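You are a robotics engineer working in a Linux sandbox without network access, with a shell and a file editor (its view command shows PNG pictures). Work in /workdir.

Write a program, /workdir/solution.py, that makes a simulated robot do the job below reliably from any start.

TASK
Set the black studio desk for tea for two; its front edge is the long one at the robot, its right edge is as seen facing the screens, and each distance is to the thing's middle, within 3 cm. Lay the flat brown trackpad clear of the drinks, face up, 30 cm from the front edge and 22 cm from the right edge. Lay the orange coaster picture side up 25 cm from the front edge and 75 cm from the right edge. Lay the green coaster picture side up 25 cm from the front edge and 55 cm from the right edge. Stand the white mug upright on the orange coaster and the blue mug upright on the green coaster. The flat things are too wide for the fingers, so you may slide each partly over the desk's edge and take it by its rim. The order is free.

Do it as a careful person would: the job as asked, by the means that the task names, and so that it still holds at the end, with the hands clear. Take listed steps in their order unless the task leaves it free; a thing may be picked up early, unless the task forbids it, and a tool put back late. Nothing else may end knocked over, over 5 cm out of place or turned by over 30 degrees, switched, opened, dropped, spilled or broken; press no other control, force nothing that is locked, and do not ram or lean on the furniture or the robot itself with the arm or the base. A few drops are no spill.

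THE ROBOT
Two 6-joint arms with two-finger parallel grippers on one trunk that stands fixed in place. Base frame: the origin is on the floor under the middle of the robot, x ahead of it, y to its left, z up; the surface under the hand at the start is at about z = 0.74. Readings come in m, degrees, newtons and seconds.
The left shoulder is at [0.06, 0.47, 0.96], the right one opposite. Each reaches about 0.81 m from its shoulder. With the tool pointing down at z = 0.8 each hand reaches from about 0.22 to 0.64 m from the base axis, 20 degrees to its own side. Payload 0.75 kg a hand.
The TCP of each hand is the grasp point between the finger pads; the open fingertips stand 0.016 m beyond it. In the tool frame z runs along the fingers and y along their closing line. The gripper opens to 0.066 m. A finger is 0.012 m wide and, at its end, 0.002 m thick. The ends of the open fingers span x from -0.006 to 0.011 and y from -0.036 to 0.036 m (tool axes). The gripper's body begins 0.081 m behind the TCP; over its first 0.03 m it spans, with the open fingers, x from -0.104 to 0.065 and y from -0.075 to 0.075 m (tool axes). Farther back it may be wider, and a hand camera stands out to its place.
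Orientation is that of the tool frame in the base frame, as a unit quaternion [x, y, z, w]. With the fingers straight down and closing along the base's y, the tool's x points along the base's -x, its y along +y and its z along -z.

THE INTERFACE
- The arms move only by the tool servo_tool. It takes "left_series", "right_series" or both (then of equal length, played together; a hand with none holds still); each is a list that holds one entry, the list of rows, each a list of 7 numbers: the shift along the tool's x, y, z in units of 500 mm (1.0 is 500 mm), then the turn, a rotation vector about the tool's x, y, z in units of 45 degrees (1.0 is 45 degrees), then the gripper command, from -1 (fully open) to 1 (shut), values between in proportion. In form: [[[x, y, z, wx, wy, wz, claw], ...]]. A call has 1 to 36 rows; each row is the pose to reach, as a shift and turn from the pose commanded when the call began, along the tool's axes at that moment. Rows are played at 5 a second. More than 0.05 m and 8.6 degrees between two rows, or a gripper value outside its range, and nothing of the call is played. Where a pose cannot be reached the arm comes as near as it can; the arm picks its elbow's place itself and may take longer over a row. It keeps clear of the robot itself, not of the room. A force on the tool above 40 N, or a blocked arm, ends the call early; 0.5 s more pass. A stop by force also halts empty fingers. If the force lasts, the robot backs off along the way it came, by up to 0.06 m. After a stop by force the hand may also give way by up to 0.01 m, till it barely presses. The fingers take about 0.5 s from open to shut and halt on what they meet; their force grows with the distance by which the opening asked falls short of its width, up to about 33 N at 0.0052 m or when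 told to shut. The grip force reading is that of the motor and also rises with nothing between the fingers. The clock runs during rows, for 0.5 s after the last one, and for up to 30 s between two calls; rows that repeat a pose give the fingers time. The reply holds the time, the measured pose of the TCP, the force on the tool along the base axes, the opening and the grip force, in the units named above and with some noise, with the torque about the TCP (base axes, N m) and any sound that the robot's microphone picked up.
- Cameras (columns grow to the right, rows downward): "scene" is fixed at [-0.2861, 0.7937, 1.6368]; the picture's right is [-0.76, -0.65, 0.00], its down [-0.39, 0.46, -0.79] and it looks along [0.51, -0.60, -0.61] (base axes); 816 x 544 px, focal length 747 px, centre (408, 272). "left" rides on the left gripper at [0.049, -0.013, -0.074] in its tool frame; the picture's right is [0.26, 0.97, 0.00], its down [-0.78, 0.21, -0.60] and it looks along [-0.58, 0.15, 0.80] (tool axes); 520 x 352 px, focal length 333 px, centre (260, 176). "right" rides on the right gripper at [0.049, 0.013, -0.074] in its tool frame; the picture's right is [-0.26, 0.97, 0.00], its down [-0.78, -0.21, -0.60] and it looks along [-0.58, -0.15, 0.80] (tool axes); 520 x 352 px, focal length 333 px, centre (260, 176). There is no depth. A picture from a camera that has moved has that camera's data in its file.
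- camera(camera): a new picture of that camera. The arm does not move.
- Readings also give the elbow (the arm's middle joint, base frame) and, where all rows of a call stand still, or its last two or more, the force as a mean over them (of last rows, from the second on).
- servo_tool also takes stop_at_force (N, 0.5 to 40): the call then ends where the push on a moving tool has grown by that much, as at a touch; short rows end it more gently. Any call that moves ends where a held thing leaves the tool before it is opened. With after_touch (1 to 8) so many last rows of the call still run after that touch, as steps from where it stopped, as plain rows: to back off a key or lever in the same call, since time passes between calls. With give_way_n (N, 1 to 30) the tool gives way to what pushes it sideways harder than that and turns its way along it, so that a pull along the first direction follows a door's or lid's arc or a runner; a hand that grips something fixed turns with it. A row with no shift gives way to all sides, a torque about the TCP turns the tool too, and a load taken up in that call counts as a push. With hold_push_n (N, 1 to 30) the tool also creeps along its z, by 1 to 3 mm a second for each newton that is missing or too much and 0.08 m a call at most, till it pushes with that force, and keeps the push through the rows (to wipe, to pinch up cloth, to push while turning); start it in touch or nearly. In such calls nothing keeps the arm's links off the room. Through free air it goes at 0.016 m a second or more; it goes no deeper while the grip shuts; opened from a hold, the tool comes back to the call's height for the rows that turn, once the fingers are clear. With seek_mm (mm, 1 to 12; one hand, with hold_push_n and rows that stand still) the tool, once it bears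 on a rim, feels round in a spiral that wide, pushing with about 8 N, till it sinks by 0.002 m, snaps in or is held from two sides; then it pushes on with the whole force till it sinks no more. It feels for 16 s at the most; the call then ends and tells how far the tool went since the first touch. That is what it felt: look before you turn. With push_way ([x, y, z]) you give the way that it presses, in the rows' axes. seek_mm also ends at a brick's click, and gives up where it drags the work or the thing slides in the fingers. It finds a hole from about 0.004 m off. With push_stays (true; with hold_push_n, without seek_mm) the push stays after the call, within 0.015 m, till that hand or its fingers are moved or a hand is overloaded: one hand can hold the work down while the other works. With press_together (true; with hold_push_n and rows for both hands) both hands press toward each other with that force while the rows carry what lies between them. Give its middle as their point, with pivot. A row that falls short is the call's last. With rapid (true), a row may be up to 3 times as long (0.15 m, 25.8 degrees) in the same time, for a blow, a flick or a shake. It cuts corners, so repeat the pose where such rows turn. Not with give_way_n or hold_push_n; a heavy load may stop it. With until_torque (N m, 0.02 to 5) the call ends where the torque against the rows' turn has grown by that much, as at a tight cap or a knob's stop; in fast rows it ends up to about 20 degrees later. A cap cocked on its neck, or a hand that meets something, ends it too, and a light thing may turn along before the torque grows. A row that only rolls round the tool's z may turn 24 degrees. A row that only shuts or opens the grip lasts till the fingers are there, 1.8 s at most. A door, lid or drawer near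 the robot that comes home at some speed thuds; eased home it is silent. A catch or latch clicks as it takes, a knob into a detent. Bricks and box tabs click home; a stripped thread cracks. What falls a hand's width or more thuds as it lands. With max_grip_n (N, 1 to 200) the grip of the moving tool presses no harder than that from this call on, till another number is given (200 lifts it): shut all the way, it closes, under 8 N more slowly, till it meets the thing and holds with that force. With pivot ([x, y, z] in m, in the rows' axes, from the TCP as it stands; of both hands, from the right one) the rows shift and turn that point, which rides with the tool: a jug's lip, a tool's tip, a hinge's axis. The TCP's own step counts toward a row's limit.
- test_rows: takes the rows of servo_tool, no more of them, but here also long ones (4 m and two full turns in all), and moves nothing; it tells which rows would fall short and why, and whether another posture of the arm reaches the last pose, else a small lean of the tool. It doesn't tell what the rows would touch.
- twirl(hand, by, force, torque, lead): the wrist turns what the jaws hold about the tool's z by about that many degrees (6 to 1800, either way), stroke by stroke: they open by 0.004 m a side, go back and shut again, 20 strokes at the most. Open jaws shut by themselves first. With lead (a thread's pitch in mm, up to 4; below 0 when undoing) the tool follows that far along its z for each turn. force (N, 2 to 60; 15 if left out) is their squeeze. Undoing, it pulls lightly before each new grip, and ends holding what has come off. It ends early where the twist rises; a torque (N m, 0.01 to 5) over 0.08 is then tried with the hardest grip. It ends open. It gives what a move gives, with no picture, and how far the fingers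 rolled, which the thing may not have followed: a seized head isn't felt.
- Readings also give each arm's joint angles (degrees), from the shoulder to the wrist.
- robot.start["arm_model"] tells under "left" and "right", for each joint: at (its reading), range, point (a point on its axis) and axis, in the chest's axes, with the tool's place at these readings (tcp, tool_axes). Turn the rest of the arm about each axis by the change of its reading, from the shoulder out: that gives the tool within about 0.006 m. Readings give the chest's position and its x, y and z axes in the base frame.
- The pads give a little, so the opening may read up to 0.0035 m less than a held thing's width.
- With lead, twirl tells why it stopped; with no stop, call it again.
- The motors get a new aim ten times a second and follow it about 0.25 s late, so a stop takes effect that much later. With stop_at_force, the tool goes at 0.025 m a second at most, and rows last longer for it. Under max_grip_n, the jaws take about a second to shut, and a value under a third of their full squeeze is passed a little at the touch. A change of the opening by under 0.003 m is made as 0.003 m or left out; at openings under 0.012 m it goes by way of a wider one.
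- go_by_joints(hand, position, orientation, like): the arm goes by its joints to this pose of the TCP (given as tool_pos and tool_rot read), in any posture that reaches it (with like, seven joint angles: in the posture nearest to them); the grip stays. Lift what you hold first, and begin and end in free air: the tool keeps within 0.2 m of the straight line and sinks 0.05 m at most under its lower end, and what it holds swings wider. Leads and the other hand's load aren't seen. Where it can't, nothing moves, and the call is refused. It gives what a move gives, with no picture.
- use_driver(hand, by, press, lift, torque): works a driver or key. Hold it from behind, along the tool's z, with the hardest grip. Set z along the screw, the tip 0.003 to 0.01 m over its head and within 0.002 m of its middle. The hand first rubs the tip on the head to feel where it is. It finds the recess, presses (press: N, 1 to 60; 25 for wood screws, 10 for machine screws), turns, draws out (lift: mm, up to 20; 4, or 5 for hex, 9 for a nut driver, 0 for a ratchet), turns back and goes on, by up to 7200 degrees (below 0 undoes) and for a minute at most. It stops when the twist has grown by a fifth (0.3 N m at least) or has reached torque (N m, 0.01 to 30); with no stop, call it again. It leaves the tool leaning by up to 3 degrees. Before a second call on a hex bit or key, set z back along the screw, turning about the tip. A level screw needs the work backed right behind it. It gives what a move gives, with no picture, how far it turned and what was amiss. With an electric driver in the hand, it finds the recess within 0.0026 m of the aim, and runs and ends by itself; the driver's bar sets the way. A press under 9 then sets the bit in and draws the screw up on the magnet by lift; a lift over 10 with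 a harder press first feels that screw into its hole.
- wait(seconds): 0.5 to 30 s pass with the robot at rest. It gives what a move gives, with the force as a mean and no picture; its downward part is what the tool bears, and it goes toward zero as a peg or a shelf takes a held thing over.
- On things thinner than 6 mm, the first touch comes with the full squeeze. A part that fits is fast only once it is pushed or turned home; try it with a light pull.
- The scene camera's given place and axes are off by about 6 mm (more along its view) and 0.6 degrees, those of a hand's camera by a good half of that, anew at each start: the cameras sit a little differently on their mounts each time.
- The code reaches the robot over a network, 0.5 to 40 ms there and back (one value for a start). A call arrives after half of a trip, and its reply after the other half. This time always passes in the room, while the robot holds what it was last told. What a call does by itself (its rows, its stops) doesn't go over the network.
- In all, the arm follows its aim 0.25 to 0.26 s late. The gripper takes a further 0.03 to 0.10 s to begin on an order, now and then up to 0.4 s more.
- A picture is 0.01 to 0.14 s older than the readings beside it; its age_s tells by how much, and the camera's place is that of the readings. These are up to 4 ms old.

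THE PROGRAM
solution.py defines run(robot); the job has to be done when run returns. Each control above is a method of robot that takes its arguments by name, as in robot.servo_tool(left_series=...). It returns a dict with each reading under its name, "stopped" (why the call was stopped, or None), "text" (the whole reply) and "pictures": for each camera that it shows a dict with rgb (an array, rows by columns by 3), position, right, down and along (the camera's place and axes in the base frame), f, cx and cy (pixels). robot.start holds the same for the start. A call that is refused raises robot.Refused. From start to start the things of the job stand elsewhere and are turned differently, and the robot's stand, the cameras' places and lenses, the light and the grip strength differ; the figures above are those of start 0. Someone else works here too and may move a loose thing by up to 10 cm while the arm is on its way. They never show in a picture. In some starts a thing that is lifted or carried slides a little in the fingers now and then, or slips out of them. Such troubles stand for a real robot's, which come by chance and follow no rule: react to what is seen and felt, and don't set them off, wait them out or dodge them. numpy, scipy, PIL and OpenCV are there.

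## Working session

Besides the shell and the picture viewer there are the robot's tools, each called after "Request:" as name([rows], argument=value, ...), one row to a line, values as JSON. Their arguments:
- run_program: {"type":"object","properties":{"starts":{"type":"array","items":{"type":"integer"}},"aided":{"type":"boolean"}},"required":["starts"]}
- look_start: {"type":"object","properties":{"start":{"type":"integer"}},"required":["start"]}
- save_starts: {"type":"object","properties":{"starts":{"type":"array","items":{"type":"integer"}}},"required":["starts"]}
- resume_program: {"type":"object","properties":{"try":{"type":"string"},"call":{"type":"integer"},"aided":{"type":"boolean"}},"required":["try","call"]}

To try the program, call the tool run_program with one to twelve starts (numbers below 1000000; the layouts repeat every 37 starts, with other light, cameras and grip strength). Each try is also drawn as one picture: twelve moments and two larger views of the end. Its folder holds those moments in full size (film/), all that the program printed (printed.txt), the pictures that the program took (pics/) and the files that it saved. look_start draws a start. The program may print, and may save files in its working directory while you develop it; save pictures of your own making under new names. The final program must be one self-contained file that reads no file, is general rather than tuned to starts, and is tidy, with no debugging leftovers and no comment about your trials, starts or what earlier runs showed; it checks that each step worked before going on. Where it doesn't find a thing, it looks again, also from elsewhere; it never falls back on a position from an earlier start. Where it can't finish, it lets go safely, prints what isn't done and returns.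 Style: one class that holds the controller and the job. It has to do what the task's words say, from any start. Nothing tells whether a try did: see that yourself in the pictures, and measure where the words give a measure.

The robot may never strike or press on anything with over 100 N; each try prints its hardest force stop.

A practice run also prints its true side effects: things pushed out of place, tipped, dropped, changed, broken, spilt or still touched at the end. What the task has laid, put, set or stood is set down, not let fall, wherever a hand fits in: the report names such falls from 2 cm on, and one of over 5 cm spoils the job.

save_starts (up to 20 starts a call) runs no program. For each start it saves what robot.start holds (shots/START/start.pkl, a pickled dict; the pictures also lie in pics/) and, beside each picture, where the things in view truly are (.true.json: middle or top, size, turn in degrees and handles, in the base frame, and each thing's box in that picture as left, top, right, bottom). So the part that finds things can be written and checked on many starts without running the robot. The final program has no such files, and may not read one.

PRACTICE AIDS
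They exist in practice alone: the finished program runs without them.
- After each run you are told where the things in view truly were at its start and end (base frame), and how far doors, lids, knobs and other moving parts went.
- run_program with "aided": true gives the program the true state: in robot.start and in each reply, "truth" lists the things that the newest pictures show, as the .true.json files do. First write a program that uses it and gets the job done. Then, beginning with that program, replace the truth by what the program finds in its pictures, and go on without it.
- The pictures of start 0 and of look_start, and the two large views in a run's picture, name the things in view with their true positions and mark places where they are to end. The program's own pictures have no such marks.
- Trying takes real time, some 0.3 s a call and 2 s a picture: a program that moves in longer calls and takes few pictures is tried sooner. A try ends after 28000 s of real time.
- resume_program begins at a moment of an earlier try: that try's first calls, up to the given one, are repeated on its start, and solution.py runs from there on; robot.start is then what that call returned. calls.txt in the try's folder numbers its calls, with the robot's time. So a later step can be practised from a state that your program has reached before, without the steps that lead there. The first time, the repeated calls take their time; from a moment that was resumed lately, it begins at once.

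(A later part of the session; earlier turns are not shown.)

```bash
cd /workdir; sed -n '137,146p' runs/016_start39/trace.txt | cut -c1-185; grep -n -E "PLAN|FORCED|END|stopped" runs/016_start54/trace.txt runs/016_start63/trace.txt | cut -c1-170; cat runs/016_start39/printed.txt
```

```text
look 53 t261 r [ 604 -175  815   40   25] | blu t 17/19 c0.9 s0 [-2  2]
   mv r {'opening': 0} [ 604 -175  816   40   25] lack None F [-19  -8   1] w 0.0069 q [ 68   9  41 -17] [ 578 -153] (-175.0, 1, 0.74) 
   mv r  [ 602 -175  818   40   25] lack [ 2  0 12] F [-17  -9  -4] w 0.0069 q [ 67   9  43 -16] [ 576 -154] (-174.0, 0, 0.742) 
   mv r  [ 601 -175  821   40   25] lack [3 1 8] F [-12  -6  -7] w 0.0069 q [ 66   8  44 -16] [ 575 -154] (-174.0, 0, 0.745) 
   mv r  [ 604 -174  830   40   25] lack [ 0 -1  0] F [-14  -6  -7] w 0.0069 q [ 64   8  46 -16] [ 578 -152] (-174.0, 0, 0.753) 
   mv r  [ 598 -161  830   40   25] lack [-2  1  0] F [ 5  2 -3] w 0.0069 q [ 64   7  46 -14] [ 572 -139] (-174.0, 0, 0.754) 
   mv r  [ 588 -144  830   40   25] lack [-1  0 -1] F [ 4  2 -8] w 0.0056 q [ 64   6  46 -11] [ 570 -115] (171.0, 8, 0.737) 
   mv r  [ 579 -128  831   40   25] lack [ 0 -1 -1] F [11  6  0] w 0.0043 q [64  5 46 -8] [ 558 -100] (171.0, 5, 0.739) 
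   mv r  [ 570 -114  831   40   25] lack [ 1  0 -1] F [-5 -3  0] w 0.0043 q [64  4 45 -6] [549 -86] (171.0, 5, 0.74) 
   slip 10
runs/016_start54/trace.txt:9:PLAN orange coaster left yaw 37 leans (0, 15) off [-0.  0.] cost 1.0 from [365.3 146. ] to [554. 200.] corner [ 304. -550.] true [ 300. -550.
runs/016_start54/trace.txt:22:PLAN green coaster left yaw -50 leans (5, 30) off [-12.9  15.3] cost 2.0 from [370.9   6.3] to [554.  -2.] corner [ 304. -552.] true [ 300. 
runs/016_start54/trace.txt:29:PLAN green coaster left yaw -46 leans (15, 30) off [-13.8  14.4] cost 2.3 from [468.9   3.2] to [554.  -2.] corner [ 304. -552.] true [ 300.
runs/016_start54/trace.txt:44:PLAN white mug left yaw 24 leans (5, 5) off [-15.   33.3] cost 0.5 from [597.2 348.7] to [552.  198.9] corner [ 306. -552.] true [ 300. -550
runs/016_start54/trace.txt:64:   FORCED DROP 3
runs/016_start54/trace.txt:75:PLAN white mug left yaw 27 leans (5, 5) off [-16.7  32.5] cost 0.5 from [575.2 267.3] to [504. 358.] corner [ 304. -552.] true [ 300. -550.]
runs/016_start54/trace.txt:104:PLAN orange coaster left yaw -30 leans (15, 10) off [-0.  0.] cost 0.2 from [560.1 174.1] to [554. 198.] corner [ 304. -552.] true [ 300. -
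runs/016_start54/trace.txt:117:PLAN orange coaster left yaw -44 leans (15, 10) off [-0.  0.] cost 0.3 from [560.2 182.5] to [554. 200.] corner [ 304. -550.] true [ 300. -
runs/016_start54/trace.txt:131:PLAN white mug left yaw 24 leans (5, 5) off [-14.9  33.3] cost 0.5 from [505.9 360.6] to [560.1 205.2] corner [ 304. -552.] true [ 300. -55
runs/016_start54/trace.txt:171:PLAN blue mug right yaw 22 leans (35, 35) off [ 13.9 -33.8] cost 3.9 from [ 611.9 -145. ] to [546.9   3.3] corner [ 304. -552.] true [ 300.
runs/016_start54/trace.txt:192:   FORCED DROP 2
runs/016_start54/trace.txt:224:PLAN trackpad right yaw 6 leans (0, 20) off [-0. -0.] cost 0.4 from [ 417.8 -288.6] to [ 604. -332.] corner [ 304. -552.] true [ 300. -550.
runs/016_start54/trace.txt:263:PLAN blue mug right yaw 85 leans (40, 40) off [-36.4   3.1] cost 8.5 from [608.5 -74.3] to [546.6   4.5] corner [ 304. -552.] true [ 300. -
runs/016_start54/trace.txt:273:PLAN blue mug right yaw 85 leans (40, 40) off [-36.4   3.2] cost 8.6 from [609.1 -74.1] to [546.6   4.4] corner [ 304. -552.] true [ 300. -
runs/016_start54/trace.txt:310:PLAN blue mug left yaw -13 leans (35, 35) off [ 8.3 35.5] cost 5.1 from [540.   30.5] to [545.4   2.7] corner [ 304. -550.] true [ 300. -55
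runs/016_start54/trace.txt:341:END 593.7 [ 0.3 -0.5] {'trackpad': 1, 'orange coaster': 3, 'green coaster': 2, 'white mug': 3, 'blue mug': 4} 61.586668765
runs/016_start63/trace.txt:9:PLAN orange coaster left yaw -59 leans (0, 5) off [-0.  0.] cost 0.1 from [343.7 101.1] to [494. 152.] corner [ 244. -598.] true [ 250. -600.
runs/016_start63/trace.txt:22:PLAN green coaster right yaw 22 leans (0, 20) off [-0. -0.] cost 0.6 from [297.  -65.4] to [494. -48.] corner [ 244. -598.] true [ 250. -600
runs/016_start63/trace.txt:36:PLAN white mug left yaw 45 leans (5, 5) off [-25.8  25.8] cost 1.0 from [450.4 298.7] to [495.3 149.4] corner [ 242. -598.] true [ 250. -600
runs/016_start63/trace.txt:56:   FORCED DROP 2
runs/016_start63/trace.txt:67:PLAN white mug left yaw -78 leans (0, 0) off [-35.7  -7.6] cost 0.4 from [476.  236.6] to [495.  145.9] corner [ 242. -598.] true [ 250. -60
runs/016_start63/trace.txt:97:PLAN blue mug right yaw 79 leans (15, 15) off [-35.9   6.8] cost 2.1 from [ 599.9 -228.3] to [494.3 -46.1] corner [ 242. -598.] true [ 250. 
runs/016_start63/trace.txt:124:   FORCED DROP 5
runs/016_start63/trace.txt:142:PLAN trackpad right yaw 82 leans (0, 0) off [-0. -0.] cost 0.5 from [ 311.9 -307.1] to [ 542. -378.] corner [ 242. -598.] true [ 250. -600.
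runs/016_start63/trace.txt:160:PLAN blue mug right yaw 54 leans (20, 20) off [ 29.4 -21.6] cost 1.3 from [496.4 -36.6] to [320.  32.] corner [ 240. -598.] true [ 250. -60
runs/016_start63/trace.txt:199:PLAN green coaster right yaw 46 leans (25, 20) off [-0. -0.] cost 0.9 from [483.4 -12.2] to [490. -48.] corner [ 240. -598.] true [ 250. -6
runs/016_start63/trace.txt:212:PLAN blue mug right yaw 68 leans (15, 15) off [-33.9  13.5] cost 1.4 from [321.3  41.1] to [499.1 -51.7] corner [ 240. -598.] true [ 250. -
runs/016_start63/trace.txt:263:END 398.9 [ 0.2 -0.6] {'trackpad': 1, 'orange coaster': 1, 'green coaster': 2, 'white mug': 2, 'blue mug': 3} 40.790594041
Done: the trackpad is 0.3 cm from its place.
Done: the orange coaster is 0.9 cm from its place.
Done: the green coaster is 0.3 cm from its place.
Not done: the white mug, as it or its place was not found.
Not done: the blue mug, as it or its place was not found.
```

```bash
cd /workdir; python3 dev/carry.py runs/01[2-5]_* | sed -E 's/ [ogt][lr][0-9]+F[0-9]+//g'
```

```text
012_start39: wl0(top 29 slip 4 tilt 3 F22) br20(top 30 slip 5 tilt 5 F32)
012_start42: wl0(top 30 slip 4 tilt 3 F22) br20(top 30 slip 2 tilt 2 F28)
012_start44: wl5(top 27 slip 5 tilt 3 F24) br35(top 33 slip 2 tilt 3 F30)
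012_start48: wl5(top 32 slip 3 tilt 2 F22) br25(top 34 slip 1 tilt 4 F27)
012_start50: wl5(top 34 slip 1 tilt 2 F25) br20(top 32 slip 3 tilt 6 F26)
012_start51: wl5(top 28 slip 4 tilt 2 F21) br25(top 31 slip 2 tilt 3 F26)
012_start52: wl0(top 33 slip 1 tilt 3 F22) br30(top 25 slip 3 tilt 6 F34)
012_start53: wl0(top 33 slip 3 tilt 3 F23) br(nogrip) br15(top 31 slip 3 tilt 2 F28)
013_start54: wl5(top 30 slip 7 tilt 4 F26) br35(top 26 slip 6 tilt 4 F28)
013_start55: wl10(top 30 slip 6 tilt 3 F30) br25(top 32 slip 1 tilt 7 F30)
013_start56: wl10(top 32 slip 4 tilt 2 F26) br35(top 36 slip 1 tilt 5 F29)
013_start59: br15(top 32 slip 3 tilt 3 F28) wl15(top 30 slip 2 tilt 3 F28)
013_start61: wl0(top 29 slip 4 tilt 3 F18) br20(top 35 slip 0 tilt 15 F28) br25(top 29 slip 3 tilt 12 F36) br20(top 31 slip 2 tilt 7 F28)
013_start62: wl10(top 30 slip 4 tilt 3 F25) br25(top 27 slip 3 tilt 2 F31)
013_start63: wl5(top 30 slip 4 tilt 2 F22) br15(top 45 slip 4 tilt 3 F27)
013_start64: wl15(top 29 slip 4 tilt 4 F23) br15(top 25 slip 3 tilt 2 F26)
013_start65: wl5(top 31 slip 2 tilt 2 F25) br35(top 30 slip 2 tilt 3 F32)
013_start66: wl10(top 32 slip 8 tilt 4 F24) br25(top 31 slip 3 tilt 2 F30)
013_start67: wl0(top 32 slip 2 tilt 3 F24) br35(top 35 slip 2 tilt 3 F29)
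013_start69: wl5(top 31 slip 4 tilt 3 F21) br30(top 27 slip 5 tilt 9 F33) br35(top 27 slip 4 tilt 2 F39)
014_start1: wl5(top 27 slip 6 tilt 4 F23) br20(top 14 slip 12 tilt 7 F31)
014_start61: wl0(top 28 slip 4 tilt 3 F17) br(nogrip) br25(top 34 slip 2 tilt 4 F27)
014_start69: wl(nogrip) wl5(top 33 slip 3 tilt 2 F21) br30(top 26 slip 2 tilt 6 F33) br35(top 28 slip 3 tilt 7 F38)
015_start70: wl(nogrip) wl0(top 30 slip 4 tilt 4 F24) br30(top 32 slip 3 tilt 3 F31)
015_start71: wl0(top 26 slip 3 tilt 2 F22) br35(top 36 slip 5 tilt 2 F34)
015_start73: wl15(top 31 slip 2 tilt 2 F29) br25(top 31 slip 1 tilt 3 F25)
015_start74: wl5(top 27 slip 4 tilt 3 F24) br25(top 36 slip 3 tilt 2 F26)
015_start78: wl0(top 29 slip 6 tilt 3 F25) br35(top 34 slip 5 tilt 4 F29)
015_start80: wl5(top 30 slip 4 tilt 2 F23) br20(top 33 slip 4 tilt 2 F29)
015_start82: wl5(top 29 slip 6 tilt 3 F26) br(nogrip) br25(top 34 slip 1 tilt 3 F34) bl25(top 35 slip 1 tilt 6 F31)
015_start83: wl20(top 32 slip 0 tilt 5 F26) br35(top 34 slip 7 tilt 6 F30)
015_start86: wl0(top 32 slip 2 tilt 3 F21) br20(top 38 slip 7 tilt 5 F28) br25(top 30 slip 4 tilt 6 F32)
015_start94: wl5(top 31 slip 4 tilt 3 F24) br5(top 39 slip 6 tilt 4 F28)
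```

```bash
cd /workdir; cat dev/gl.py; cat dev/sl2.py; cat dev/sheet.py; grep -n "camera" runs/015_start94/calls.txt | tail -30 | cut -c1-100; head -c 600 runs/015_start94/calls.txt
```

```text
import sys,re,glob,cv2,numpy as np
sys.path.insert(0,'dev'); from sheet import sheet
ims=[];tags=[]
for a in sys.argv[1:]:
    run,*ks=a.split(','); P=sorted(glob.glob(f'runs/{run}/pics/*.png'))[3:]
    ev=[]; grip=False
    for l in open(f'runs/{run}/trace.txt'):
        if l.startswith('look'): ev.append('look')
        elif "'opening': 0}" in l: ev.append('held')
        elif l.startswith('   slip'): ev.append(l.strip())
    G=[(p,e) for p,e in zip(P,ev) if e!='look']
    if not ks: print(run,[(i,e) for i,(p,e) in enumerate(G)])
    for k in ks: p,e=G[int(k)]; ims.append(cv2.imread(p)[...,::-1].copy()); tags.append(f'{run} {e}')
if ims: sheet(ims,tags,'dev/v.png',cols=3)
import sys,re,glob,cv2,pickle,numpy as np
sys.path.insert(0,'dev'); import main as S
from types import SimpleNamespace as N
from scipy.spatial.transform import Rotation
import json
st=pickle.load(open('shots/0/start.pkl','rb')); c=S.TeaSetter(N(start=st))
def cases(run):
    P=iter(sorted(glob.glob(f'{run}/pics/*.png'))[3:]); out=[]
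    def img(p): a=cv2.imread(p)[...,::-1].astype(np.float32); return a
    for l in open(f'{run}/trace.txt'):
        if l.startswith('PLAN'):
            hand='left' if ' left ' in l else 'right'; name=l.split()[1]; place=np.array(re.search(r'from \[([^\]]*)\]',l)[1].split(),float)/1e3
        elif l.startswith('look'): next(P)
        elif l.startswith('   mv'):
            m=re.search(r'\[([^\]]*)\] lack .* q \[[^\]]*\] \[([^\]]*)\] \(([^)]*)\)',l)
            if not m: continue
            pose=np.array(m[1].split(),float); z=float(m[3].split(',')[2])*1e3; rel=pose[2]-z
            if "'opening': 0}" in l:
                p=next(P); ax=S.tool_axes(*pose[3:]); pos0,ax0=c.read_pose(hand); pic=st['pictures'][hand]; J=json.load(open(p[:-3]+'json'))
                v=N(eye=pose[:3]/1e3+ax@c.camera_seat[hand],axes=np.array([pic['right'],pic['down'],pic['along']])@ax0@ax.T,focal=pic['f'],centre=np.array([259.5,175.5]))
                a=img(p); d=np.percentile(a,40)+1; v.image=cv2.GaussianBlur(a/d,(0,0),1); v.open=np.ones(a.shape[:2],np.uint8)
                for f in c.fingers(.0045): c.blank(v.open,c.project(v,f@ax.T+pose[:3]/1e3),12)
                v.open[:3]=v.open[-3:]=v.open[:,:3]=v.open[:,-3:]=0
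                rel0=rel; out.append((name,v,place,.835+.006*(z>743),[]))
        elif l.startswith('   slip'): out[-1][4].append((N(image=cv2.GaussianBlur(img(next(P))/d,(0,0),1)),rel-rel0))
    return out
def measure(held,now,place,top):
    held.hand='left'; c.glance=lambda h:now; c.reset('blue mug',np.r_[place,0],[1]*3); c.foot=lambda *a:top-S.MUG_HEIGHT
    return c.slippage('blue mug',held),1,1
SIG=float(sys.argv[1])
for run in sorted(sum((glob.glob(a) for a in sys.argv[2:]),[])):
    for name,held,place,top,L in cases(run):
        R=[measure(held,n,place,top) for n,_ in L]
        if R and (max(r[0] for r in R)>.003 or max(t for _,t in L)>7 or min(r[1] for r in R)<.6): print(run[5:],name,'true',[int(t) for _,t in L],'got',[int(r[0]*1e3) for r in R],'ncc %.2f at0 %.2f'%(min(r[1] for r in R),min(r[2] for r in R)))
import sys,pickle,numpy as np
from PIL import Image, ImageDraw
def sheet(ims,tags,out,cols=3,size=(520,352),gamma=1):
    W=Image.new('RGB',(size[0]*cols,size[1]*((len(ims)+cols-1)//cols)))
    for i,(a,t) in enumerate(zip(ims,tags)):
        if gamma!=1: a=(255*(a/255.)**gamma).astype('u1')
        im=Image.fromarray(a).resize(size); ImageDraw.Draw(im).text((4,4),str(t),fill=(255,255,0)); W.paste(im,(size[0]*(i%cols),size[1]*(i//cols)))
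    W.save(out)
if __name__=='__main__':
    L=pickle.load(open(sys.argv[1]+'/log.pkl','rb'))
    idx=[int(a) for a in sys.argv[2:]] or range(len(L))
    sheet([L[i][2]['pictures'][L[i][1]]['rgb'] for i in idx],[f'{i} {L[i][0]} {L[i][1]}' for i in idx],'dev/v.png')
61:61 103.1 s camera
75:75 115.9 s camera
80:80 120.2 s camera
82:82 121.1 s camera
84:84 122.0 s camera
86:86 123.0 s camera
88:88 123.9 s camera
90:90 124.9 s camera
101:101 141.5 s camera
104:104 147.0 s camera
107:107 151.4 s camera
109:109 152.7 s camera
111:111 154.4 s camera
113:113 156.0 s camera
119:119 161.2 s camera
123:123 164.2 s camera
125:125 165.2 s camera
127:127 166.1 s camera
129:129 167.0 s camera
131:131 168.0 s camera
134:134 169.8 s camera
146:146 188.5 s camera
148:148 191.7 s camera
151:151 195.1 s camera
159:159 210.1 s camera
161:161 211.5 s camera
163:163 214.1 s camera
165:165 215.8 s camera
168:168 221.3 s camera
170:170 222.5 s camera
1 2.9 s servo_tool
2 5.2 s servo_tool
3 5.3 s camera
4 9.5 s servo_tool
5 9.5 s camera
6 14.0 s servo_tool
7 14.0 s camera
8 16.9 s servo_tool
9 18.4 s servo_tool
10 18.4 s camera
11 22.4 s servo_tool
12 22.4 s camera
13 29.1 s servo_tool
14 29.1 s camera
15 31.2 s servo_tool
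16 31.2 s camera
17 36.4 s servo_tool
18 39.1 s servo_tool
19 39.1 s camera
20 42.4 s servo_tool
21 43.9 s servo_tool
22 43.9 s camera
23 45.1 s servo_tool
24 47.6 s servo_tool
25 52.0 s servo_tool
26 53.1 s servo_tool
27 54.4 s servo_tool
28 56.1 s servo_tool
29 57.2 s servo_tool
30 60.0 s servo_tool
31 60.0 s camera
32 
```

```bash
cd /workdir; python3 dev/gl.py 015_start94 015_start74 016_start39 016_start63 016_start54; python3 dev/gl.py 015_start94,8,13,14 015_start74,7,8,9 016_start39,6,9,11
```

```text
015_start94 [(0, 'held'), (1, 'slip 2'), (2, 'slip 2'), (3, 'slip 2'), (4, 'slip 2'), (5, 'slip 2'), (6, 'slip 2'), (7, 'slip 2'), (8, 'held'), (9, 'slip 2'), (10, 'slip 2'), (11, 'slip 2'), (12, 'slip 2'), (13, 'slip 2'), (14, 'slip 24'), (15, 'slip 24')]
015_start74 [(0, 'held'), (1, 'slip 0'), (2, 'slip 0'), (3, 'slip 0'), (4, 'slip 0'), (5, 'slip 0'), (6, 'slip 0'), (7, 'held'), (8, 'slip 0'), (9, 'slip 12'), (10, 'slip 12'), (11, 'slip 10'), (12, 'slip 12'), (13, 'slip 12')]
016_start39 [(0, 'held'), (1, 'slip 2'), (2, 'slip 2'), (3, 'slip 2'), (4, 'slip 2'), (5, 'held'), (6, 'slip 24'), (7, 'held'), (8, 'slip 10'), (9, 'slip 10'), (10, 'slip 10'), (11, 'held'), (12, 'slip 2'), (13, 'slip 4'), (14, 'slip 4'), (15, 'held'), (16, 'slip 0'), (17, 'held'), (18, 'slip 0')]
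016_start63 [(0, 'held'), (1, 'slip 0'), (2, 'held'), (3, 'slip 26'), (4, 'held'), (5, 'slip 0'), (6, 'slip 0'), (7, 'slip 0'), (8, 'slip 0'), (9, 'slip 0'), (10, 'held'), (11, 'slip 0'), (12, 'slip 0'), (13, 'slip 0'), (14, 'slip 0'), (15, 'held'), (16, 'slip 6'), (17, 'slip 6'), (18, 'slip 6'), (19, 'held'), (20, 'slip 0'), (21, 'slip 2'), (22, 'slip 2'), (23, 'slip 2'), (24, 'slip 2'), (25, 'slip 2'), (26, 'slip 2'), (27, 'held'), (28, 'slip 2'), (29, 'slip 2'), (30, 'slip 2'), (31, 'slip 2'), (32, 'slip 2'), (33, 'slip 2'), (34, 'slip 2')]
016_start54 [(0, 'held'), (1, 'slip 2'), (2, 'slip 2'), (3, 'held'), (4, 'slip 26'), (5, 'held'), (6, 'held'), (7, 'slip 2'), (8, 'slip 2'), (9, 'slip 2'), (10, 'slip 2'), (11, 'slip 2'), (12, 'slip 2'), (13, 'held'), (14, 'slip 6'), (15, 'held'), (16, 'slip 8'), (17, 'held'), (18, 'slip 0'), (19, 'slip 18'), (20, 'slip 18'), (21, 'slip 18'), (22, 'slip 18'), (23, 'slip 18'), (24, 'held'), (25, 'slip 0'), (26, 'slip 6')]
```

View /workdir/dev/v.png

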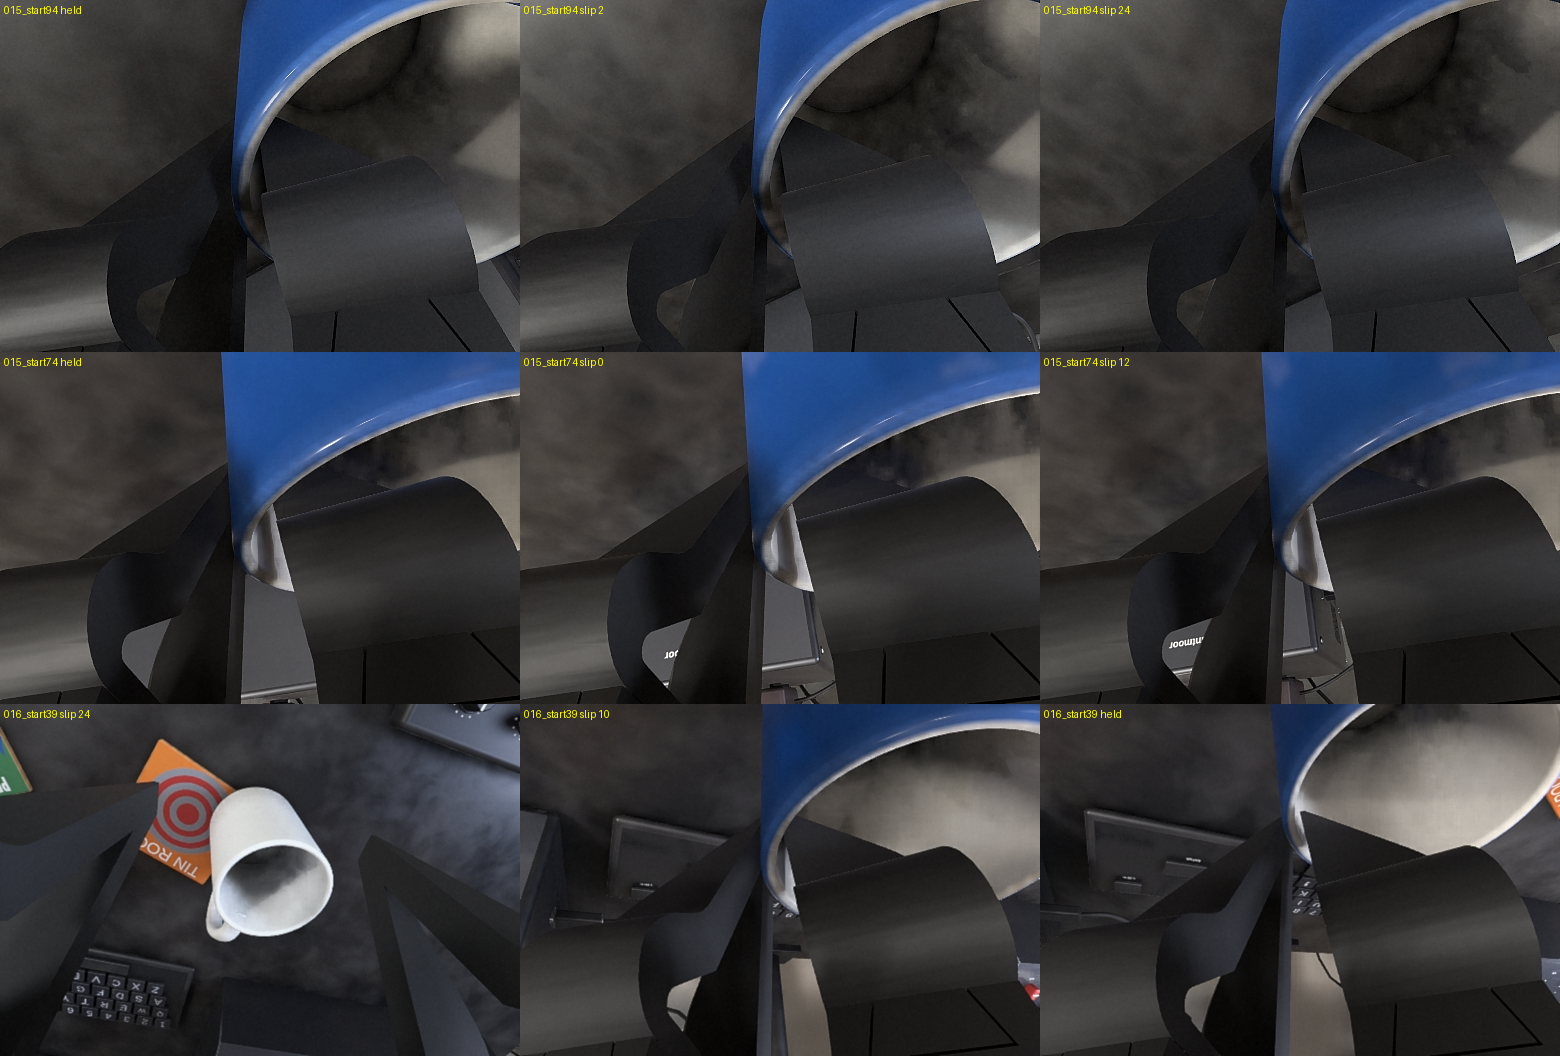

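```bash
cd /workdir; diff <(sed -n '/def slippage/,/def bring/p' runs/015_start94/solution.py | head -20) <(sed -n '/def slippage/,/def bring/p' dev/main.py) | head -50; diff <(sed -n '/def slippage/,/def bring/p' runs/016_start39/solution.py | head -16) <(sed -n '/def slippage/,/def bring/p' dev/main.py|head -16); python3 dev/sl2.py 7 'runs/014_*' 'runs/015_*'; sed -n '171,224p;273,341p' runs/016_start54/trace.txt | grep -v ^look | cut -c1-150
```

```text
2c2
<         """How far the mug has slid down in the fingers since the view `held`, going by its white inside."""
---
>         """How far the mug has slid down in the fingers since the view `held`, going by the edges of its lip."""
4,5c4,6
<         rings = place[:2] + np.vstack([radius * heading(HANDLE_BEARINGS) for radius in np.arange(0.026, 0.052, 0.002)])
<         lip = np.c_[rings, np.full(len(rings), self.foot(mug, place) + MUG_HEIGHT)]
---
>         ring = heading(np.radians(np.arange(0, 360, 4)))
>         band = place[:2] + np.vstack([radius * ring for radius in np.arange(0.028, 0.048, 0.001)])
>         lip = np.c_[band, np.full(len(band), self.foot(mug, place) + MUG_HEIGHT)]
7,10c8,13
<         seen = self.pick(held.open, pixels) * self.pick(held.open, pixels[0])
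<         before, now = (self.likeness(view, "white mug") for view in (held, self.glance(held.hand)))
<         misfit = np.abs(self.pick(now, pixels) - self.pick(before, pixels[0]))
<         return drops[(((misfit * seen).sum(1) + 1) / (seen.sum(1) + 1)).argmin()]
---
>         seen = (self.pick(held.open, pixels) * self.pick(held.open, pixels[0]))[..., None]
>         before, now = (np.dstack(np.gradient(cv2.GaussianBlur(np.sqrt(view.image), (0, 0), 7), axis=(0, 1)))
>                        for view in (held, self.glance(held.hand)))
>         before, now = self.pick(before, pixels[0]), self.pick(now, pixels) * seen
>         match = (before * now).sum((1, 2)) / (np.linalg.norm(now, axis=(1, 2)) + 1e-9)
>         return drops[match.argmax()]
13,20d15
<     def slippage(s, mug, held):
<         d = super().slippage(mug, held); s.p(f'   slip {d*1e3:.0f}'); return d
<     info = {}
<     def fit(s, *a):
<         f = super().fit(*a); s.fits.append(f); return f
<     def sight(s, view, name):
<         s.fits = []; r = super().sight(view, name)
<         b = max(s.fits, key=lambda f: 2*f.support-f.seen) if s.fits else None
16d15
<     def slippage(s, mug, held):
014_start1 blue true [11, 12, 11, 11, 11, 11, 11] got [2, 14, 14, 14, 14, 14, 14] ncc 1.00 at0 1.00
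015_start78 blue true [5, 5, 5, 5, 4, 5, 5] got [4, 4, 4, 4, 4, 4, 4] ncc 1.00 at0 1.00
015_start83 blue true [2, 1, 6, 6, 6, 6, 6] got [0, 0, 4, 4, 4, 4, 4] ncc 1.00 at0 1.00
PLAN blue mug right yaw 22 leans (35, 35) off [ 13.9 -33.8] cost 3.9 from [ 611.9 -145. ] to [546.9   3.3] corner [ 304. -552.] true [ 300. -550.] han
   mv r  [ 606 -188  898   22   35] lack [-1  1  7] F [9 6 3] w 0.0661 q [78 -1 35  7] [ 605 -145] (23.0, 0, 0.74) 
   mv r  [ 610 -187  890   22   35] lack [ 1  2 -3] F [-16  -9   3] w 0.0661 q [77 -2 34  8] [ 605 -145] (23.0, 0, 0.74) 
   mv r  [ 617 -184  868   22   35] lack [1 2 0] F [-16  -8   3] w 0.0429 q [76 -2 33  8] [ 605 -145] (23.0, 0, 0.74) 
   mv r  [ 633 -175  822   22   35] lack [-1 -1  0] F [-16  -8   4] w 0.0429 q [70 -2 30  8] [ 605 -145] (23.0, 0, 0.74) 
   mv r {'opening': 0} [ 634 -174  823   22   35] lack None F [-16  -7   4] w 0.007 q [70 -2 30  8] [ 608 -144] (19.0, 1, 0.74) 
   mv r  [ 633 -175  823   22   35] lack [ 1  1 14] F [-6 -3 -3] w 0.007 q [70 -2 31  8] [ 606 -145] (19.0, 0, 0.74) 
   mv r  [ 632 -178  824   22   35] lack [ 3  4 13] F [-6 -2 -9] w 0.007 q [69 -2 34  8] [ 605 -148] (19.0, 1, 0.739) 
   mv r  [ 635 -178  833   22   35] lack [-1  3  4] F [-6 -3 -9] w 0.007 q [67 -2 36  7] [ 609 -148] (19.0, 1, 0.748) 
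   mv r  [ 636 -177  835   22   35] lack [-1  2  2] F [-4 -2 -9] w 0.0064 q [66 -2 36  8] [ 612 -146] (17.0, 4, 0.746) 
   mv r  [ 628 -160  839   22   35] lack [-1  2 -2] F [-4 -4 -9] w 0.0064 q [66 -3 37 10] [ 605 -129] (17.0, 4, 0.749) 
   mv r  [ 620 -143  842   22   35] lack [-1  0 -5] F [-10  -6  -7] w 0.0064 q [66 -5 37 14] [ 598 -112] (17.0, 5, 0.752) 
   mv r  [ 614 -127  846   22   35] lack [-2  1 -9] F [-16 -10  -3] w 0.0064 q [65 -8 37 17] [592 -96] (17.0, 6, 0.756) 
   slip 6
   mv r  [ 612 -127  846   22   35] lack [0 1 8] F [-8 -6 -6] w 0.0064 q [65 -8 38 17] [590 -97] (17.0, 5, 0.755) 
   mv r  [ 610 -129  845   22   35] lack [1 2 9] F [-7 -5 -9] w 0.0064 q [65 -7 39 16] [588 -98] (17.0, 5, 0.755) 
   mv r  [ 613 -127  854   22   35] lack [-1  0  0] F [-7 -5 -9] w 0.0064 q [63 -7 40 16] [591 -96] (17.0, 5, 0.764) 
   mv r  [ 608 -110  858   22   35] lack [ -4   0 -23] F [-6 -4  2] w 0.0064 q [63 -9 39 19] [587 -79] (17.0, 6, 0.767) 
   FORCED DROP 2
   mv r {'opening': 0.02} [ 609 -110  858   22   35] lack None F [-2 -2  3] w 0.0203 q [63 -9 39 19] [601 -71] (4.0, 7, 0.734) 
   mv r {'opening': 0} [ 609 -110  858   22   35] lack None F [-2 -3  2] w 0.0 q [63 -9 38 19] [599 -71] (4.0, 6, 0.735) 
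   slip 8
   mv r  [ 594 -116  891   22   35] lack [ 0  1 19] F [ 7  5 -6] w 0.0 q [66 -8 42 18] [599 -71] (4.0, 6, 0.735) 
   mv r  [ 594 -117  905   22   35] lack [0 1 5] F [-2 -1 -8] w 0.0 q [64 -7 46 18] [599 -71] (4.0, 6, 0.735) 
   mv r {'opening': 0.066} [ 594 -116  907   22   35] lack None F [13  8 -3] w 0.0658 q [64 -7 45 18] [599 -71] (4.0, 6, 0.735) 
PLAN trackpad right yaw 6 leans (0, 20) off [-0. -0.] cost 0.4 from [ 417.8 -288.6] to [ 604. -332.] corner [ 304. -552.] true [ 300. -550.]
PLAN blue mug right yaw 85 leans (40, 40) off [-36.4   3.2] cost 8.6 from [609.1 -74.1] to [546.6   4.4] corner [ 304. -552.] true [ 300. -550.] handl
   mv l  [283 375 998   0   0] lack [-3  5  2] F [11 -5  2] w 0.0661 q [124   1  79  22] [599 -71] (4.0, 6, 0.735) 
   mv r  [570 -94 908  85  40] lack [ 1 -2 -3] F [-23 -10   0] w 0.0658 q [ 54  42  63 -73] [599 -71] (4.0, 6, 0.735) 
   mv r  [571 -93 892  85  40] lack [0 1 0] F [-21 -10   1] w 0.0658 q [ 53  43  62 -74] [599 -71] (4.0, 6, 0.735) 
   mv r  [571 -85 872  85  40] lack [0 0 2] F [-20 -10   2] w 0.0429 q [ 52  43  62 -75] [599 -71] (4.0, 6, 0.735) 
   mv r  [573 -66 825  85  40] lack [0 0 3] F [-22 -12   4] w 0.0429 q [ 48  44  58 -76] [599 -71] (4.0, 6, 0.735) 
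   mv r {'opening': 0} [573 -65 825  85  40] lack None F [-8 -6  3] w 0.0067 q [ 48  44  58 -75] [602 -68] (7.0, 9, 0.737) 
   slip 0
   mv r  [569 -67 826  85  40] lack [ 4  2 26] F [20 10 -9] w 0.0064 q [ 48  43  59 -74] [598 -69] (8.0, 10, 0.738) 
   mv r  [572 -66 845  85  40] lack [1 1 8] F [  4   2 -10] w 0.0064 q [ 44  41  63 -70] [600 -68] (8.0, 10, 0.756) 
   mv r  [573 -64 854  85  40] lack [ 0 -1 -2] F [  1   1 -10] w 0.0058 q [ 43  41  64 -69] [601 -56] (17.0, 15, 0.745) 
   mv r  [563 -54 847  85  40] lack [-1  2  6] F [31 16 -8] w 0.0052 q [ 45  41  62 -69] [591 -46] (17.0, 14, 0.738) 
   slip 18
   mv r  [562 -54 856  85  40] lack [0 1 5] F [  1   1 -12] w 0.0052 q [ 45  40  63 -67] [589 -45] (16.0, 14, 0.747) 
   mv r  [563 -53 863  85  40] lack [-1  0 -1] F [ -2  -1 -12] w 0.0052 q [ 44  40  64 -67] [591 -44] (16.0, 14, 0.754) 
   mv r  [553 -38 864  85  40] lack [-2 -2 -3] F [31 17 -7] w 0.0052 q [ 45  40  63 -66] [581 -29] (16.0, 14, 0.756) 
   slip 18
   mv r  [539 -28 861  85  40] lack [1 1 0] F [30 17 -8] w 0.0052 q [ 48  40  60 -66] [568 -20] (17.0, 14, 0.752) 
   slip 18
   mv r  [529 -15 860  85  40] lack [0 0 1] F [28 18 -8] w 0.0052 q [ 49  40  58 -65] [557  -7] (17.0, 14, 0.752) 
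   slip 18
   mv r  [520  -3 861  85  40] lack [-1  1  0] F [22 15 -8] w 0.0052 q [ 49  39  58 -63] [548   6] (16.0, 14, 0.753) 
   slip 18
   mv r  [507  11 859  85  40] lack [ 0 -1  3] F [28 20 -8] w 0.0052 q [ 50  38  56 -61] [536  19] (17.0, 14, 0.75) 
   mv r  [508  12 851  85  40] lack [ -1  -2 -22] F [ 9  8 -1] w 0.0052 q [ 52  40  53 -64] [538  21] (17.0, 14, 0.744) 
   mv r  [506  13 849  85  40] lack [ 1 -3  0] F [18 14  1] w 0.0052 q [ 53  41  53 -65] [537  22] (17.0, 13, 0.743) 
   mv r  [506  13 848  85  40] lack [ 2 -3  0] F [18 16  1] w 0.0052 q [ 53  41  52 -66] [537  22] (17.0, 13, 0.742) 
   mv r  [506  12 848  85  40] lack [ 2 -2  0] F [18 17  1] w 0.0052 q [ 53  42  52 -67] [537  21] (17.0, 13, 0.742) 
   mv r {'push': 4} [507  13 848  85  40] lack None F [8 9 5] w 0.0052 q [ 54  42  52 -68] [539  21] (17.0, 13, 0.742) 
   mv r {'push': 4} [508  12 848  85  40] lack None F [6 7 7] w 0.0052 q [ 54  42  51 -68] [540  21] (17.0, 13, 0.742) 
   mv r {'opening': 0.043} [512   9 846  85  40] lack None F [6 6 6] w 0.0429 q [ 54  42  51 -68] [536  30] (26.0, 0, 0.746) 
   mv r  [516  10 893  85  45] lack None F [ 2  3 -7] w 0.0432 q [ 55  42  51 -68] [536  30] (26.0, 0, 0.746) 
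   mv r {'opening': 0.066} [517  10 899  85  45] lack None F [11  9 -5] w 0.0661 q [ 55  42  51 -69] [536  30] (26.0, 0, 0.746) 
PLAN blue mug left yaw -13 leans (35, 35) off [ 8.3 35.5] cost 5.1 from [540.   30.5] to [545.4   2.7] corner [ 304. -550.] true [ 300. -550.] handle 
   mv r  [ 252 -328 1015    0    0] lack [ -2  -2 -15] F [9 8 2] w 0.0661 q [121   4  83  36] [536  30] (26.0, 0, 0.746) 
   mv l  [527  76 909 -13  35] lack [ 1 -5 -4] F [-13  15   1] w 0.0661 q [ 72 -25  47  46] [536  30] (26.0, 0, 0.746) 
   mv l  [533  69 893 -13  35] lack [-1  0  0] F [-13  14   3] w 0.0661 q [ 70 -26  46  46] [536  30] (26.0, 0, 0.746) 
   mv l  [539  65 873 -13  35] lack [0 2 1] F [-14  14   3] w 0.0429 q [ 68 -26  44  46] [536  30] (26.0, 0, 0.746) 
   mv l  [554  64 828 -13  35] lack [1 0 0] F [-15  14   3] w 0.0429 q [ 65 -27  41  47] [536  30] (26.0, 0, 0.746) 
   mv l {'opening': 0} [556  64 828 -13  35] lack None F [-10  10   4] w 0.0067 q [ 65 -27  41  47] [538  29] (28.0, 5, 0.742) 
   slip 0
   mv l  [554  67 828 -13  35] lack [ 2 -3 22] F [-4  4 -7] w 0.0061 q [ 64 -26  43  46] [537  32] (30.0, 4, 0.743) 
   mv l  [554  66 838 -13  35] lack [ 2 -2 12] F [ -2   1 -11] w 0.0046 q [ 62 -24  46  43] [543  30] (35.0, 8, 0.749) 
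   mv l  [557  63 849 -13  35] lack [-1  1  1] F [ -1   2 -12] w 0.0046 q [ 60 -23  48  42] [546  28] (35.0, 8, 0.76) 
   mv l  [561  51 861 -13  35] lack [ -4   1 -30] F [-18  19  -1] w 0.0046 q [ 57 -24  48  43] [552  15] (36.0, 10, 0.771) 
   slip 6
   mv l  [558  40 849 -13  35] lack [-1  0  1] F [-19  21  -1] w 0.0046 q [ 55 -24  48  44] [548   3] (35.0, 10, 0.759) 
   mv l  [560  39 839 -13  35] lack [-2  2 -5] F [ 4 -4  2] w 0.0046 q [ 55 -25  47  46] [551   1] (36.0, 10, 0.75) 
   mv l  [557  39 833 -13  35] lack [0 1 1] F [ 3 -5  3] w 0.0046 q [ 56 -26  46  46] [548   2] (36.0, 10, 0.743) 
   mv l {'push': 4} [559  38 832 -13  35] lack None F [-7  9  6] w 0.0043 q [ 57 -27  44  48] [550   0] (36.0, 11, 0.742) 
   mv l {'push': 4} [559  38 832 -13  35] lack None F [ 3 -2  6] w 0.0043 q [ 57 -27  44  48] [550   0] (36.0, 11, 0.742) 
   mv l {'opening': 0.043} [559  38 832 -13  35] lack None F [-11  11   0] w 0.0435 q [ 57 -27  45  48] [556   6] (58.0, 0, 0.746) 
   mv l  [563  32 882 -13  41] lack None F [ 20 -21  -3] w 0.0435 q [ 57 -27  44  48] [556   6] (58.0, 0, 0.746) 
   mv l  [554  36 905 -13  41] lack [ 0 -1  5] F [ 0  1 -8] w 0.0435 q [ 56 -29  50  47] [556   6] (58.0, 0, 0.746) 
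   mv l {'opening': 0.066} [554  36 905 -13  41] lack None F [-8  8 -2] w 0.0661 q [ 56 -29  50  47] [556   6] (58.0, 0, 0.746) 
END 593.7 [ 0.3 -0.5] {'trackpad': 1, 'orange coaster': 3, 'green coaster': 2, 'white mug': 3, 'blue mug': 4} 61.586668765
```

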